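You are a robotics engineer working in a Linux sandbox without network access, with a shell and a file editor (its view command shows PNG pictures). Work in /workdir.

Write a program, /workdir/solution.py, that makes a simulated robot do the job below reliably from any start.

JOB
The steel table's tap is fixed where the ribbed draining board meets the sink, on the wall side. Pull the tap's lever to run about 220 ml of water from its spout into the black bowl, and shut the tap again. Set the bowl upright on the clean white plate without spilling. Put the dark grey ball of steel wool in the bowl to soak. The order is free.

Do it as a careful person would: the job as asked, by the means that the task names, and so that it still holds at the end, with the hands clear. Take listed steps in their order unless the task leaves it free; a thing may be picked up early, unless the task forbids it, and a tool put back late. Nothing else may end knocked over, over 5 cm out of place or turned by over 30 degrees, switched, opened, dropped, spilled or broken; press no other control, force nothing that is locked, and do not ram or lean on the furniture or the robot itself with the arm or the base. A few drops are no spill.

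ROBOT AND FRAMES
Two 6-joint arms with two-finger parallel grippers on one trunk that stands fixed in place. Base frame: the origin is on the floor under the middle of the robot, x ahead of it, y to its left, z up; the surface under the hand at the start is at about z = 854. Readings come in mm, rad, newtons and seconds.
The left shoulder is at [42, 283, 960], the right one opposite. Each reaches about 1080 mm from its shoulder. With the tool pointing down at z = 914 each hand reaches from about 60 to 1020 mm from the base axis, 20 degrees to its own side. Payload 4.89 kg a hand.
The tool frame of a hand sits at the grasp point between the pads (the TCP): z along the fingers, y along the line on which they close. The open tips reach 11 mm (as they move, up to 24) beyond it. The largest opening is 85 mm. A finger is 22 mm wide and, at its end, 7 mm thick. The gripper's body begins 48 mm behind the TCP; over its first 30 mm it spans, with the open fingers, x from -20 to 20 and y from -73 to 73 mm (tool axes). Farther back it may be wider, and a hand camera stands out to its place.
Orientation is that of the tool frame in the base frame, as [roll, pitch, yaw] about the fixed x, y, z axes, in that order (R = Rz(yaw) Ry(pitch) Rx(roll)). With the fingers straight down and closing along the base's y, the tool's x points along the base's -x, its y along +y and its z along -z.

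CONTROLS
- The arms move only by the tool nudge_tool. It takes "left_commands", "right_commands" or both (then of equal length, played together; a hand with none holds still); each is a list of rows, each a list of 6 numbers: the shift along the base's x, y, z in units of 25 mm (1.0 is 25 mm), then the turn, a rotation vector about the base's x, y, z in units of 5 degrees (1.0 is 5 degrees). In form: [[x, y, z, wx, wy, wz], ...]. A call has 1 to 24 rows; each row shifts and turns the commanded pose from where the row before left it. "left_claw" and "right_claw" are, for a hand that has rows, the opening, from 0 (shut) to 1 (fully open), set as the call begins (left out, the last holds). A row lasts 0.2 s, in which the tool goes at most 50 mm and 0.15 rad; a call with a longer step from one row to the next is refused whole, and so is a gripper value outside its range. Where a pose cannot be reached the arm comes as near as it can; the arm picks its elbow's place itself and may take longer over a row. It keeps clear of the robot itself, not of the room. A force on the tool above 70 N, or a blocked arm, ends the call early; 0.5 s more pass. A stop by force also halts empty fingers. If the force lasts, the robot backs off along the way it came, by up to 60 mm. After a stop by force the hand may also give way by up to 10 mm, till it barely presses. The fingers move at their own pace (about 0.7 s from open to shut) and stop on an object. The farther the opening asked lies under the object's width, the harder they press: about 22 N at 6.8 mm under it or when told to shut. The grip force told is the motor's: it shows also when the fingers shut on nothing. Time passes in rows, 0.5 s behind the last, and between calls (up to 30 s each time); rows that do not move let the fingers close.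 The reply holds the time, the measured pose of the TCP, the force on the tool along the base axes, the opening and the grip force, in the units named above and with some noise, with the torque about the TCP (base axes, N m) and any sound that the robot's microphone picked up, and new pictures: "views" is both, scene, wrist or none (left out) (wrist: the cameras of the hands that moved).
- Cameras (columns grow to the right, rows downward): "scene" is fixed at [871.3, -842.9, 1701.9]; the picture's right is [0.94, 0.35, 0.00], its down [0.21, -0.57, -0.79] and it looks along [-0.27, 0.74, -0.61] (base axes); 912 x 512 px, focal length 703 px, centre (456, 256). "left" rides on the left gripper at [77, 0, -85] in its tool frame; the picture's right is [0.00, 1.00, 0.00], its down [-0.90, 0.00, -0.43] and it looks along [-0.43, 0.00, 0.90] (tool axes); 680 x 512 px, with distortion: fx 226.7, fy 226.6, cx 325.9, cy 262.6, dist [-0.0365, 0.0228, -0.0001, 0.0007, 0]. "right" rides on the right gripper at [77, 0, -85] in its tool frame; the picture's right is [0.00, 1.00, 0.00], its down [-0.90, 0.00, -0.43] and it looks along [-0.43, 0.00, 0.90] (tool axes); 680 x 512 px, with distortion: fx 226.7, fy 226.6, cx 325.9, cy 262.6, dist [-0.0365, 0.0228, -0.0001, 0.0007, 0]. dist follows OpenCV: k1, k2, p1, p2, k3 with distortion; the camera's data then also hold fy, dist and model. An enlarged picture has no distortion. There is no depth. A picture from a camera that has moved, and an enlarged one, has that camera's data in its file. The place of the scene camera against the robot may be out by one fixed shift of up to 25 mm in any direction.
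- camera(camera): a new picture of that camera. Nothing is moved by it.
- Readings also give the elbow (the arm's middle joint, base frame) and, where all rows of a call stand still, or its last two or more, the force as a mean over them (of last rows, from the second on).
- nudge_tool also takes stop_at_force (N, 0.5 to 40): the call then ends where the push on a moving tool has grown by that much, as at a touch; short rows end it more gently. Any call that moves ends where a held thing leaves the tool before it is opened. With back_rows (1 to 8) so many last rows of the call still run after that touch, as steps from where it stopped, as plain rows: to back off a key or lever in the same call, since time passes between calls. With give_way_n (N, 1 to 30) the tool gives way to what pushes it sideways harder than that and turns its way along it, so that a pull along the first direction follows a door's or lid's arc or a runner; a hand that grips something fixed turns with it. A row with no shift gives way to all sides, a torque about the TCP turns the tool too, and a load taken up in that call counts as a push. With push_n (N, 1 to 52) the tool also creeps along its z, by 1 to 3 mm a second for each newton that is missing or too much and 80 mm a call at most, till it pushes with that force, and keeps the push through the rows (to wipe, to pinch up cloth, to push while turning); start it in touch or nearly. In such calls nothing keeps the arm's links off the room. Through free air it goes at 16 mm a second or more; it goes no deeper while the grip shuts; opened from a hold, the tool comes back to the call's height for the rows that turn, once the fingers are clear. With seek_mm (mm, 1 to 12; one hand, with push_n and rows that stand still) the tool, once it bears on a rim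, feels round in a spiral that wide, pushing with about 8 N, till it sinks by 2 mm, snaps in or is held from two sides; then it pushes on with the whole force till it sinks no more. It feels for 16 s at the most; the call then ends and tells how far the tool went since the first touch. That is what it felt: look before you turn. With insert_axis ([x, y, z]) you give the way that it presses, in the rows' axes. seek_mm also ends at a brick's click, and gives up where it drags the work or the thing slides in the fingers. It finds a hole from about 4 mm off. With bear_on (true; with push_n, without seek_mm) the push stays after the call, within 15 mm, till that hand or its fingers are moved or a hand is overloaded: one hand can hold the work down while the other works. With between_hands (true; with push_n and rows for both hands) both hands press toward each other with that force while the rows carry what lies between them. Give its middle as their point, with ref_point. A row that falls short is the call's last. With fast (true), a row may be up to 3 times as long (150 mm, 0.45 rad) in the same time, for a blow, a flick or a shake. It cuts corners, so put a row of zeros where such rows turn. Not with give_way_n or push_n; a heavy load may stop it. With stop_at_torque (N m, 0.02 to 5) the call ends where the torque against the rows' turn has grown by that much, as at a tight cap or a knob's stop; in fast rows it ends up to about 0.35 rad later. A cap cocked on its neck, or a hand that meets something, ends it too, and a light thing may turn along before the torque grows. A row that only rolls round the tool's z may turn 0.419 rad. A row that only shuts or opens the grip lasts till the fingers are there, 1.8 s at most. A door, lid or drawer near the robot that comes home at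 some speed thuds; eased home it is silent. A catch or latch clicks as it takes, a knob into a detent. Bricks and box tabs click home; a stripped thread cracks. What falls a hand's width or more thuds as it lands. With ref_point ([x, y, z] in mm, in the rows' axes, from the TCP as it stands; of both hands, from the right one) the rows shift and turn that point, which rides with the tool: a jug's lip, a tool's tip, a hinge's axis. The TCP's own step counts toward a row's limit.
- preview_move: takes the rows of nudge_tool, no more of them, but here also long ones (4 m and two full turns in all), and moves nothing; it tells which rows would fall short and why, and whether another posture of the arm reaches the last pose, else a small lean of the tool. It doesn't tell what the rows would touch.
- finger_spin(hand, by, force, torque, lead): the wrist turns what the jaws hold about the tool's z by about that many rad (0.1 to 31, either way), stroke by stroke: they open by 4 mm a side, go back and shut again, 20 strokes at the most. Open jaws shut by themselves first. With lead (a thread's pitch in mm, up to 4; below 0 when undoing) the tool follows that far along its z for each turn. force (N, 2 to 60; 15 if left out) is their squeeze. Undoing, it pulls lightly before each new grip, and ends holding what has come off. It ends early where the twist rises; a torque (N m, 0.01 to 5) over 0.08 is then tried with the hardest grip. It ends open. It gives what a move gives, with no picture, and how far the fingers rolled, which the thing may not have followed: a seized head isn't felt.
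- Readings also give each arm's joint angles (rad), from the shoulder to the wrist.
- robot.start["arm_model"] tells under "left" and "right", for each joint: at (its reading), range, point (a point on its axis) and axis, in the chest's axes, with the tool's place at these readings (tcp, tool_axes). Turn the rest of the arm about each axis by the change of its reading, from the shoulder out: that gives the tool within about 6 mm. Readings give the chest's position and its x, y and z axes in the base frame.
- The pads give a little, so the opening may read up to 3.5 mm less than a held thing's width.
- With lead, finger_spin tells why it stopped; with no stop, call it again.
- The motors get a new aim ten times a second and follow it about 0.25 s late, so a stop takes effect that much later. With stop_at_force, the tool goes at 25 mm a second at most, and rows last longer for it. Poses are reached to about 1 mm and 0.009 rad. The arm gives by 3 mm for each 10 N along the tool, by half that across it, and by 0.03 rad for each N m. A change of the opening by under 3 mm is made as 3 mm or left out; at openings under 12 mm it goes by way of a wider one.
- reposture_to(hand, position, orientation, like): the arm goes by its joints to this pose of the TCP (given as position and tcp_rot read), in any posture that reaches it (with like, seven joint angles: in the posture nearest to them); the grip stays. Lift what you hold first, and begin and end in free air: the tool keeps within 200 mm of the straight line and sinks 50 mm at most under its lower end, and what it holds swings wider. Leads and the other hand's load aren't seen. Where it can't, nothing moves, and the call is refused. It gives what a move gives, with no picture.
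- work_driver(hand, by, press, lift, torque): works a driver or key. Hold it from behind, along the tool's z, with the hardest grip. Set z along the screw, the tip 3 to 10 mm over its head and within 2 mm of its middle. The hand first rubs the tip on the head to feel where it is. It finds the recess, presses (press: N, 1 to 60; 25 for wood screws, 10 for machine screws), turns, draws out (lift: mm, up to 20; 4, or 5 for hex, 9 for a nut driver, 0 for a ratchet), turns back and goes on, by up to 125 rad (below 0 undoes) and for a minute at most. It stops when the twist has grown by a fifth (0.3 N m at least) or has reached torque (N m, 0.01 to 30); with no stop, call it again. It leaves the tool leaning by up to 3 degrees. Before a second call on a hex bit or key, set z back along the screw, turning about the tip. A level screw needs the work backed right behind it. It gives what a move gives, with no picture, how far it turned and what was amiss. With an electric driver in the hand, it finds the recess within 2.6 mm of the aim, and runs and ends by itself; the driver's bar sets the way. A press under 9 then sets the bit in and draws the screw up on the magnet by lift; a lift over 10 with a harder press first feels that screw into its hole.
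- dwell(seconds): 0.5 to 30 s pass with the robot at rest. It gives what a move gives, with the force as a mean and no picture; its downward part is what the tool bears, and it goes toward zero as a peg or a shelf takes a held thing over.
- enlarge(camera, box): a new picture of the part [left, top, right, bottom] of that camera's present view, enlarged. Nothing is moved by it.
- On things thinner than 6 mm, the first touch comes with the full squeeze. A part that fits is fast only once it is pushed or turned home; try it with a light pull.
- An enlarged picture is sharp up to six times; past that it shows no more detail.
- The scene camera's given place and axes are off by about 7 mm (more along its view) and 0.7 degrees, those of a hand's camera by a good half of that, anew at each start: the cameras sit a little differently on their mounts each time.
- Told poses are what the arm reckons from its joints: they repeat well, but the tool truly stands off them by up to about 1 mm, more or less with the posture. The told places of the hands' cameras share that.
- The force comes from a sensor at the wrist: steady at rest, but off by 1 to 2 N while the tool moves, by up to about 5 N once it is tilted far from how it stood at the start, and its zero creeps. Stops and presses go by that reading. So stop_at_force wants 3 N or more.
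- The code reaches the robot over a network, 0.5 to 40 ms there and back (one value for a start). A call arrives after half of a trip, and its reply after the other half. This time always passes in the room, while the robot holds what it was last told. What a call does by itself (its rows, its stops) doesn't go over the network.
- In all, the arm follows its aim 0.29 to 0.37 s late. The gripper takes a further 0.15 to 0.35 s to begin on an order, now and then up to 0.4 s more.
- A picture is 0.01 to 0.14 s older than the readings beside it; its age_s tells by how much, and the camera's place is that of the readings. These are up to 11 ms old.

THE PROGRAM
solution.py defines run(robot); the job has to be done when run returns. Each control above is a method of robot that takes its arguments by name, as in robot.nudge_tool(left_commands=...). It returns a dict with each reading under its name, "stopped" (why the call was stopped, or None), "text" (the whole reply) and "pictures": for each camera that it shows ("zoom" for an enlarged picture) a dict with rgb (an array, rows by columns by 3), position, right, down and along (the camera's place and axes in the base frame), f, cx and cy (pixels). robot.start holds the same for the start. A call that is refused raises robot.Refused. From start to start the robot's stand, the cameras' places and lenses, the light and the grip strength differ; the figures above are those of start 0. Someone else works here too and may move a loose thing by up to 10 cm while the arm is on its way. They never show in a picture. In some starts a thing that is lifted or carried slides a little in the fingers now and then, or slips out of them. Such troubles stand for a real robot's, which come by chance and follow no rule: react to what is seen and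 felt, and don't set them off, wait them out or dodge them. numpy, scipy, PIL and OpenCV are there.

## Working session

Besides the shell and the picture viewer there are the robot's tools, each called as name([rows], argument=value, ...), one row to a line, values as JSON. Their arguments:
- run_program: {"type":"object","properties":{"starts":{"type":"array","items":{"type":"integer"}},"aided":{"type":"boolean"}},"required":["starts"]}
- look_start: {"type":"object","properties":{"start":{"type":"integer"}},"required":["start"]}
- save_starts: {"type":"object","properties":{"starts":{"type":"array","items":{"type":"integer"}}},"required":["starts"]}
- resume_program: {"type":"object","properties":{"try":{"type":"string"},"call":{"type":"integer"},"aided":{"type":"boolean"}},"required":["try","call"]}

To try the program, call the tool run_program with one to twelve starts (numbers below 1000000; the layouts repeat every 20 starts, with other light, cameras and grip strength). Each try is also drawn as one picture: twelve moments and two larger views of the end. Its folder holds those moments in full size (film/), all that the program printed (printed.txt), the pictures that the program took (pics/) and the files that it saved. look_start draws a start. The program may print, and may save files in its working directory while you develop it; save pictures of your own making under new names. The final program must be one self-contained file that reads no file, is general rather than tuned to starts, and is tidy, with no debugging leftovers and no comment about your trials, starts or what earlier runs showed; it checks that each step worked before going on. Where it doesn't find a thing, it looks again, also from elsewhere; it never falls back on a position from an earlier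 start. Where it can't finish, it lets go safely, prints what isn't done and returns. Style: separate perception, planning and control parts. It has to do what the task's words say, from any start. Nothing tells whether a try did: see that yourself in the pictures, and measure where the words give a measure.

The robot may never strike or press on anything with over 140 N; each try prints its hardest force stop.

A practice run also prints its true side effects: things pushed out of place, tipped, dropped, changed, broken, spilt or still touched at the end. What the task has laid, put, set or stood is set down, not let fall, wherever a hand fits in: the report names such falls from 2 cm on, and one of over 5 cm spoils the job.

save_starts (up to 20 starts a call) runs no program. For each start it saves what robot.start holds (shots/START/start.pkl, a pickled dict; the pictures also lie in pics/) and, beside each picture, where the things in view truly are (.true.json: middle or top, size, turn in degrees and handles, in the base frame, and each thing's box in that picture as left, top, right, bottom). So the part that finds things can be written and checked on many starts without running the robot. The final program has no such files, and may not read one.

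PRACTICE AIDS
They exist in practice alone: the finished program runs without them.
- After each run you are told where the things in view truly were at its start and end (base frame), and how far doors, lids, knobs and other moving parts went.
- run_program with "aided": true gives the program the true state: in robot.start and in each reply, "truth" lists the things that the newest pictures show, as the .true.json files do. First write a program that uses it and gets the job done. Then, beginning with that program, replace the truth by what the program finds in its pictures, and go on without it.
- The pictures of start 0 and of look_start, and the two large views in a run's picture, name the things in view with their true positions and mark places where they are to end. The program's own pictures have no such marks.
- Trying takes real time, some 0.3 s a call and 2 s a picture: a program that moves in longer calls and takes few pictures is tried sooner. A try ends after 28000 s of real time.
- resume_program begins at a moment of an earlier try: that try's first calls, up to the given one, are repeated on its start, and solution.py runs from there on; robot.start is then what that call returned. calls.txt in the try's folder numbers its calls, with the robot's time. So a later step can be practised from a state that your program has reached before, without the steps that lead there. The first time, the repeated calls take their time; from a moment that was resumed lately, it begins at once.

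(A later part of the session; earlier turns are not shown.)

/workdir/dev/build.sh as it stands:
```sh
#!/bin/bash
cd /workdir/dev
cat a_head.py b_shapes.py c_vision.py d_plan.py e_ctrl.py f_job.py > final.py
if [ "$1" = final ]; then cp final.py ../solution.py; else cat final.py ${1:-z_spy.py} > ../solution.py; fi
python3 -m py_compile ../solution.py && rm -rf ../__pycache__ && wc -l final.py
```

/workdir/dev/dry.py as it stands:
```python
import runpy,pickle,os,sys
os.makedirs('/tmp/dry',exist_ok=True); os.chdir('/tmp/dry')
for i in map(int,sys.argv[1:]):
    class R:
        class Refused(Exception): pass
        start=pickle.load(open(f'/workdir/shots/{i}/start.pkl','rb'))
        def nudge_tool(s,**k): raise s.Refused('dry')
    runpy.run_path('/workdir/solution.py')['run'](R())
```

run_program(starts=[13,0,7,8,10], aided=true)

```text
start 13: the program ran to its end; ended at 377 s after 268 calls; force stops 0; side effects: none; picture: runs/015_start13/film.png
truly, at the start (base frame, mm): plastic bowl middle [660.0, -50.0, 887.0], turned -90.0 degrees; side plate middle [790.0, -190.0, 864.0], turned -90.0 degrees; steel scourer middle [570.0, -240.0, 871.0], turned -90.0 degrees; paint flake middle [579.0, -162.0, 856.0], turned -69.0 degrees; plastic scraper middle [664.0, -372.0, 864.0], turned -74.0 degrees; spray button middle [734.0, 187.0, 1018.0], slid to -0.0 (shut 0.0, open 3.0); paint flake middle [642.0, -166.0, 861.0], turned -16.0 degrees; paint flake middle [581.0, -68.0, 853.0], turned -94.0 degrees; spray spout middle [821.0, 119.0, 1171.0], turned to -0.0 degrees (shut 0.0, open 75.0); small ladle middle [713.0, -405.0, 883.0], turned -72.0 degrees
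truly, at the end (base frame, mm): plastic bowl middle [788.0, -192.0, 893.0], turned -86.0 degrees; side plate middle [790.0, -190.0, 864.0], turned -90.0 degrees; steel scourer middle [785.0, -194.0, 901.0], turned -92.0 degrees; small ladle middle [713.0, -405.0, 883.0], turned -72.0 degrees; plastic scraper middle [664.0, -372.0, 864.0], turned -74.0 degrees; spray button middle [734.0, 187.0, 1018.0], slid to -0.0 (shut 0.0, open 3.0); large ladle middle [774.0, -427.0, 891.0], turned -72.0 degrees; spray head middle [980.0, -385.0, 1013.0], turned -90.0 degrees; spray bottle middle [980.0, -374.0, 983.0], turned -90.0 degrees; spray spout middle [821.0, 119.0, 1171.0], turned to -0.0 degrees (shut 0.0, open 75.0); paint flake middle [642.0, -166.0, 861.0], turned -16.0 degrees; paint flake middle [579.0, -162.0, 856.0], turned -69.0 degrees; paint flake middle [581.0, -68.0, 853.0], turned -94.0 degrees; tap lever middle [855.0, 36.0, 949.0], turned to -0.0 degrees (shut 0.0, open 24.0)
truly, parts that move: spray button slides from 0 (shut) to 3 (open) mm: -0 at the start, -0 to -0 on the way, -0 at the end; spray spout turns from 0 (shut) to 75 (open) degrees: -0 at the start, -0 to -0 on the way, -0 at the end; tap lever turns from 0 (shut) to 24 (open) degrees: -0 at the start, -0 to 6.6 on the way, -0 at the end
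scenario F
Mishap: injected.
water 221 flow 16.1
Mishap: injected 2.
Done.

start 0: the program ran to its end; ended at 235 s after 171 calls; force stops 0; side effects: none; picture: runs/015_start0/film.png
truly, at the start (base frame, mm): plastic bowl middle [560.0, 50.0, 887.0], turned -90.0 degrees; side plate middle [690.0, -90.0, 864.0], turned -90.0 degrees; steel scourer middle [470.0, -140.0, 871.0], turned -90.0 degrees; spray spout middle [721.0, 219.0, 1171.0], turned to -0.0 degrees (shut 0.0, open 75.0); spray button middle [634.0, 287.0, 1018.0], slid to -0.0 (shut 0.0, open 3.0); paint flake middle [479.0, -62.0, 856.0], turned -69.0 degrees; paint flake middle [542.0, -66.0, 861.0], turned -16.0 degrees; plastic scraper middle [564.0, -271.0, 864.0], turned -74.0 degrees; tap lever middle [755.0, 136.0, 949.0], turned to -0.0 degrees (shut 0.0, open 24.0); paint flake middle [481.0, 32.0, 853.0], turned -94.0 degrees; small ladle middle [613.0, -305.0, 883.0], turned -72.0 degrees
truly, at the end (base frame, mm): plastic bowl middle [689.0, -90.0, 893.0], turned -88.0 degrees; side plate middle [690.0, -90.0, 864.0], turned -90.0 degrees; steel scourer middle [686.0, -91.0, 901.0], turned -90.0 degrees; small ladle middle [613.0, -305.0, 883.0], turned -72.0 degrees; plastic scraper middle [564.0, -271.0, 864.0], turned -74.0 degrees; spray button middle [634.0, 287.0, 1018.0], slid to -0.0 (shut 0.0, open 3.0); large ladle middle [674.0, -327.0, 891.0], turned -72.0 degrees; spray head middle [880.0, -285.0, 1013.0], turned -90.0 degrees; spray trigger middle [880.0, -305.0, 1121.0], turned to -0.0 degrees (shut 0.0, open 20.0); spray bottle middle [880.0, -274.0, 983.0], turned -90.0 degrees; spray spout middle [721.0, 219.0, 1171.0], turned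 to -0.0 degrees (shut 0.0, open 75.0); paint flake middle [542.0, -66.0, 861.0], turned -16.0 degrees; paint flake middle [479.0, -62.0, 856.0], turned -69.0 degrees; paint flake middle [481.0, 32.0, 853.0], turned -94.0 degrees; tap lever middle [755.0, 136.0, 949.0], turned to -0.0 degrees (shut 0.0, open 24.0)
truly, parts that move: spray spout turns from 0 (shut) to 75 (open) degrees: -0 at the start, -0 to -0 on the way, -0 at the end; spray button slides from 0 (shut) to 3 (open) mm: -0 at the start, -0 to -0 on the way, -0 at the end; tap lever turns from 0 (shut) to 24 (open) degrees: -0 at the start, -0 to 7.2 on the way, -0 at the end; spray trigger turns from 0 (shut) to 20 (open) degrees: -0 at the start, -0 to -0 on the way, -0 at the end
scenario J
water 226 flow 18.1
Done.

start 7: the program ran to its end; ended at 240 s after 177 calls; force stops 0; side effects: none; picture: runs/015_start7/film.png
truly, at the start (base frame, mm): plastic bowl middle [660.0, -100.0, 887.0], turned -90.0 degrees; side plate middle [790.0, -240.0, 864.0], turned -90.0 degrees; steel scourer middle [570.0, -290.0, 871.0], turned -90.0 degrees; paint flake middle [579.0, -212.0, 856.0], turned -69.0 degrees; paint flake middle [642.0, -216.0, 861.0], turned -16.0 degrees; plastic scraper middle [664.0, -422.0, 864.0], turned -74.0 degrees; spray button middle [734.0, 137.0, 1018.0], slid to -0.0 (shut 0.0, open 3.0)
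truly, at the end (base frame, mm): plastic bowl middle [787.0, -241.0, 893.0], turned -88.0 degrees; side plate middle [790.0, -240.0, 864.0], turned -90.0 degrees; steel scourer middle [784.0, -243.0, 901.0], turned -92.0 degrees; small ladle middle [713.0, -455.0, 883.0], turned -72.0 degrees; plastic scraper middle [664.0, -422.0, 864.0], turned -74.0 degrees; spray button middle [734.0, 137.0, 1018.0], slid to -0.0 (shut 0.0, open 3.0); large ladle middle [774.0, -477.0, 891.0], turned -72.0 degrees; spray head middle [980.0, -435.0, 1013.0], turned -90.0 degrees; spray bottle middle [980.0, -424.0, 983.0], turned -90.0 degrees; spray spout middle [821.0, 69.0, 1171.0], turned to -0.0 degrees (shut 0.0, open 75.0); paint flake middle [642.0, -216.0, 861.0], turned -16.0 degrees; paint flake middle [579.0, -212.0, 856.0], turned -69.0 degrees; paint flake middle [581.0, -118.0, 853.0], turned -94.0 degrees; tap lever middle [855.0, -14.0, 949.0], turned to -0.0 degrees (shut 0.0, open 24.0)
truly, parts that move: spray button slides from 0 (shut) to 3 (open) mm: -0 at the start, -0 to -0 on the way, -0 at the end; spray spout turns from 0 (shut) to 75 (open) degrees: -0 at the start, -0 to -0 on the way, -0 at the end; tap lever turns from 0 (shut) to 24 (open) degrees: -0 at the start, -0 to 6.9 on the way, -0 at the end; spray trigger turns from 0 (shut) to 20 (open) degrees: -0 at the start, -0 to -0 on the way, -0 at the end
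scenario J
water 220 flow 17.0
Done.

start 8: the program ran to its end; ended at 242 s after 175 calls; force stops 0; side effects: none; picture: runs/015_start8/film.png
truly, at the start (base frame, mm): plastic bowl middle [560.0, 50.0, 887.0], turned -90.0 degrees; side plate middle [690.0, -90.0, 864.0], turned -90.0 degrees; steel scourer middle [470.0, -140.0, 871.0], turned -90.0 degrees; spray button middle [634.0, 287.0, 1018.0], slid to -0.0 (shut 0.0, open 3.0); spray spout middle [721.0, 219.0, 1171.0], turned to -0.0 degrees (shut 0.0, open 75.0); paint flake middle [375.0, 245.0, 851.0], turned -30.0 degrees; paint flake middle [479.0, -62.0, 856.0], turned -69.0 degrees; paint flake middle [542.0, -66.0, 861.0], turned -16.0 degrees; tap lever middle [755.0, 136.0, 949.0], turned to -0.0 degrees (shut 0.0, open 24.0); plastic scraper middle [564.0, -271.0, 864.0], turned -74.0 degrees; paint flake middle [481.0, 32.0, 853.0], turned -94.0 degrees; small ladle middle [613.0, -305.0, 883.0], turned -72.0 degrees; paint flake middle [790.0, 117.0, 852.0], turned -58.0 degrees
truly, at the end (base frame, mm): plastic bowl middle [687.0, -88.0, 893.0], turned -88.0 degrees; side plate middle [690.0, -90.0, 864.0], turned -90.0 degrees; steel scourer middle [684.0, -90.0, 901.0], turned -91.0 degrees; small ladle middle [613.0, -305.0, 883.0], turned -72.0 degrees; plastic scraper middle [564.0, -271.0, 864.0], turned -74.0 degrees; spray button middle [634.0, 287.0, 1018.0], slid to -0.0 (shut 0.0, open 3.0); large ladle middle [674.0, -327.0, 891.0], turned -72.0 degrees; spray head middle [880.0, -285.0, 1013.0], turned -90.0 degrees; spray trigger middle [880.0, -305.0, 1121.0], turned to -0.0 degrees (shut 0.0, open 20.0); spray bottle middle [880.0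, -274.0, 983.0], turned -90.0 degrees; spray spout middle [721.0, 219.0, 1171.0], turned to -0.0 degrees (shut 0.0, open 75.0); paint flake middle [542.0, -66.0, 861.0], turned -16.0 degrees; paint flake middle [479.0, -62.0, 856.0], turned -69.0 degrees; paint flake middle [481.0, 32.0, 853.0], turned -94.0 degrees; tap lever middle [755.0, 136.0, 949.0], turned to -0.0 degrees (shut 0.0, open 24.0)
truly, parts that move: spray button slides from 0 (shut) to 3 (open) mm: -0 at the start, -0 to -0 on the way, -0 at the end; spray spout turns from 0 (shut) to 75 (open) degrees: -0 at the start, -0 to -0 on the way, -0 at the end; tap lever turns from 0 (shut) to 24 (open) degrees: -0 at the start, -0 to 6.3 on the way, -0 at the end; spray trigger turns from 0 (shut) to 20 (open) degrees: -0 at the start, -0 to -0 on the way, -0 at the end
scenario J
water 220 flow 16.0
Done.

start 10: the program ran to its end; ended at 233 s after 175 calls; force stops 0; side effects: none; picture: runs/015_start10/film.png
truly, at the start (base frame, mm): plastic bowl middle [560.0, -150.0, 887.0], turned -90.0 degrees; side plate middle [690.0, -290.0, 864.0], turned -90.0 degrees; steel scourer middle [470.0, -340.0, 871.0], turned -90.0 degrees; spray button middle [634.0, 87.0, 1018.0], slid to -0.0 (shut 0.0, open 3.0); spray spout middle [721.0, 19.0, 1171.0], turned to -0.0 degrees (shut 0.0, open 75.0); plastic scraper middle [564.0, -471.0, 864.0], turned -74.0 degrees; small ladle middle [613.0, -505.0, 883.0], turned -72.0 degrees; spray head middle [880.0, -485.0, 1013.0], turned -90.0 degrees; tap lever middle [755.0, -64.0, 949.0], turned to -0.0 degrees (shut 0.0, open 24.0); spray trigger middle [880.0, -505.0, 1121.0], turned to -0.0 degrees (shut 0.0, open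 20.0); paint flake middle [375.0, 45.0, 851.0], turned -30.0 degrees; large ladle middle [674.0, -527.0, 891.0], turned -72.0 degrees; paint flake middle [542.0, -266.0, 861.0], turned -16.0 degrees; paint flake middle [479.0, -262.0, 856.0], turned -69.0 degrees; spray bottle middle [880.0, -474.0, 983.0], turned -90.0 degrees; paint flake middle [481.0, -168.0, 853.0], turned -94.0 degrees
truly, at the end (base frame, mm): plastic bowl middle [689.0, -292.0, 893.0], turned -88.0 degrees; side plate middle [690.0, -290.0, 864.0], turned -90.0 degrees; steel scourer middle [686.0, -292.0, 901.0], turned -90.0 degrees; small ladle middle [613.0, -505.0, 883.0], turned -72.0 degrees; plastic scraper middle [564.0, -471.0, 864.0], turned -74.0 degrees; spray button middle [634.0, 87.0, 1018.0], slid to -0.0 (shut 0.0, open 3.0); large ladle middle [674.0, -527.0, 891.0], turned -72.0 degrees; spray head middle [880.0, -485.0, 1013.0], turned -90.0 degrees; spray trigger middle [880.0, -505.0, 1121.0], turned to -0.0 degrees (shut 0.0, open 20.0); spray bottle middle [880.0, -474.0, 983.0], turned -90.0 degrees; spray spout middle [721.0, 19.0, 1171.0], turned to -0.0 degrees (shut 0.0, open 75.0); paint flake middle [542.0, -266.0, 861.0], turned -16.0 degrees; paint flake middle [479.0, -262.0, 856.0], turned -69.0 degrees; paint flake middle [481.0, -168.0, 853.0], turned -94.0 degrees; tap lever middle [755.0, -64.0, 949.0], turned to -0.0 degrees (shut 0.0, open 24.0)
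truly, parts that move: spray button slides from 0 (shut) to 3 (open) mm: -0 at the start, -0 to -0 on the way, -0 at the end; spray spout turns from 0 (shut) to 75 (open) degrees: -0 at the start, -0 to -0 on the way, -0 at the end; tap lever turns from 0 (shut) to 24 (open) degrees: -0 at the start, -0 to 6.4 on the way, -0 at the end; spray trigger turns from 0 (shut) to 20 (open) degrees: -0 at the start, -0 to -0 on the way, -0 at the end
scenario K
water 220 flow 16.0
Done.
```

```bash
cd /workdir/runs && for r in 015_*; do echo == $r; grep -E " tap |WATER|EVENT|STOPPED" $r/log.txt | sed -E 's/ +/ /g' | cut -c1-170; done; grep -E "water seen|PRINT|WATER|lever" 015_start13/log.txt | cut -c1-120
```

```text
== 015_start0
 10.4 v004 tap (array([754.6, 135.2, 854. ]), 0.1) 0.28/0.08 last 0.10 err [-5.1 -3.9 0. ]
 17.4 v006 tap (array([755.1, 135.7, 854. ]), 0.1) 0.25/0.06 last 0.11 err [-4.6 -3.4 0. ]
 29.1 v008 tap (array([755., 136., 854.]), 0.0) 0.25/0.00 last 0.10 err [-4.7 -3.1 0. ]
 46.3 v010 tap (array([758.6, 138.6, 852.7]), -0.2) 0.34/0.00 last 0.34 err [-1.1 -0.5 -1.3]
 88.7 v025 tap (array([758.6, 138.6, 852.7]), -0.3) 0.32/0.00 last 0.32 err [-1.1 -0.5 -1.3]
 119.9 WATER 226 flow 18.070614400889593
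 204.0 EVENT steel scourer [ 470. -140. 871.] -> [ 470. -140. 875.] rel [ 3.4 -0.4 0. ] -> [2.8 0. 4.1] tilt 0 open 50.2
== 015_start10
 10.6 v004 tap (array([756.7, -61.6, 854. ]), 0.1) 0.24/0.09 last 0.07 err [-3. -0.7 0. ]
 22.0 v006 tap (array([756.4, -61. , 852. ]), -0.1) 0.32/0.00 last 0.32 err [-3.3 -0.1 -2. ]
 32.2 v008 tap (array([755.6, -61.4, 854. ]), 0.1) 0.24/0.08 last 0.07 err [-4.1 -0.5 0. ]
 47.0 v010 tap (array([757. , -60.9, 851.7]), -0.2) 0.32/0.00 last 0.32 err [-2.7 0. -2.3]
 71.2 EVENT plastic bowl [ 563. -149. 887.] -> [ 564. -151. 921.] rel [ -2.6 -61.9 47.9] -> [ -1.1 -62.4 51.9] tilt 3 open 2.8
 88.9 v025 tap (array([757.1, -61. , 851.6]), -0.3) 0.30/0.00 last 0.30 err [-2.6 -0.1 -2.4]
 123.1 WATER 220 flow 16.045607279042578
 148.7 EVENT plastic bowl [522. -67. 923.] -> [ 524. -146. 920.] rel [ -1.2 -62.3 55.4] -> [ -0.6 -61.8 59.5] tilt 1 open 2.8
== 015_start13
 10.6 v004 tap (array([852. , 38.4, 854. ]), 0.4) 0.20/0.10 last 0.09 err [-7.7 -0.7 0. ]
 23.3 v006 tap (array([858.2, 37.6, 851. ]), -0.0) 0.31/0.00 last 0.31 err [-1.5 -1.5 -3. ]
 66.7 v021 tap (array([858.1, 37.5, 851.2]), 0.0) 0.31/0.00 last 0.31 err [-1.6 -1.6 -2.8]
 180.1 v046 tap (array([858.2, 37.3, 851. ]), 0.0) 0.32/0.00 last 0.32 err [-1.5 -1.8 -3. ]
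 209.4 WATER 221 flow 16.13999320421339
== 015_start7
 10.3 v004 tap (array([856.7, -11.2, 854. ]), 0.6) 0.21/0.09 last 0.08 err [-3. -0.3 0. ]
 17.4 v006 tap (array([854.9, -11.3, 854. ]), 0.6) 0.22/0.07 last 0.07 err [-4.8 -0.4 0. ]
 29.2 v008 tap (array([855.6, -11.4, 854. ]), 0.7) 0.23/0.07 last 0.06 err [-4.1 -0.5 0. ]
 46.6 v010 tap (array([857.5, -12.2, 852.8]), 0.1) 0.35/0.00 last 0.35 err [-2.2 -1.3 -1.2]
 89.2 v025 tap (array([857.7, -12.3, 852.7]), 0.2) 0.32/0.00 last 0.32 err [-2. -1.4 -1.3]
 121.1 WATER 220 flow 16.989466530750985
 211.7 EVENT steel scourer [ 570. -290. 874.] -> [ 570. -290. 956.] rel [ 0.6 -0.1 5. ] -> [ 0.5 -0.2 17.2] tilt 0 open 48.8
 220.6 EVENT steel scourer [ 784. -241. 887.] -> [ 784. -243. 901.] rel [ 0.3 -0.1 16.8] -> [ 0.9 -2.1 2.8] tilt 0 open 76.4
== 015_start8
 10.5 v004 tap (array([752.6, 137.3, 854. ]), 0.9) 0.27/0.08 last 0.13 err [-7.1 -1.8 0. ]
 17.7 v006 tap (array([751.7, 137.2, 854. ]), 0.8) 0.25/0.10 last 0.10 err [-8. -1.9 0. ]
 29.6 v008 tap (array([752.7, 139.4, 854. ]), 0.6) 0.24/0.00 last 0.23 err [-7. 0.3 0. ]
 46.8 v010 tap (array([757.3, 139.3, 853. ]), 0.3) 0.36/0.00 last 0.36 err [-2.4 0.2 -1. ]
 90.0 v025 tap (array([757.3, 139.1, 853. ]), 0.5) 0.33/0.00 last 0.33 err [-2.4 0. -1. ]
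 123.0 WATER 220 flow 15.985543508479273
  79.0 lever 7.0 [-1.7, -2.4, -1.4] [0.06, 0.11, -0.04] [6.6]
  79.0 PRINT INJECT wait_for_water
  79.0 PRINT Mishap: injected.
  83.2 lever -1.8 [0.7, 0.2, 3.2] [0.02, 0.07, 0.0] [-0.0]
 159.4 v037 water seen 70
 192.7 lever 7.0 [-5.6, -1.1, 0.5] [0.01, 0.06, 0.01] [6.1]
 192.7 v047 water seen 72
 193.8 v048 water seen 91
 194.9 v049 water seen 109
 196.0 v050 water seen 126
 197.1 v051 water seen 145
 198.2 v052 water seen 159
 199.3 v053 water seen 179
 200.4 v054 water seen 198
 202.9 lever -1.8 [-4.2, 1.7, 3.3] [0.04, -0.01, -0.06] [-0.0]
 209.4 v056 water seen 236
 209.4 WATER 221 flow 16.13999320421339
 209.4 PRINT water 221 flow 16.1
 303.8 PRINT INJECT set_wool_down
 303.8 PRINT Mishap: injected 2.
 376.8 PRINT Done.
```

```bash
cd /workdir/dev && ./build.sh final && python3 dry.py 0 && (python3 -m pyflakes ../solution.py 2>/dev/null || echo nopyflakes) && awk 'length>100' ../solution.py | wc -l && cmp final.py ../solution.py
```

```text
1029 final.py
Mishap: a move of the left hand was refused: dry.
Not done: running the water into the bowl; setting the bowl on the plate; putting the steel wool in the bowl.
nopyflakes
0
```

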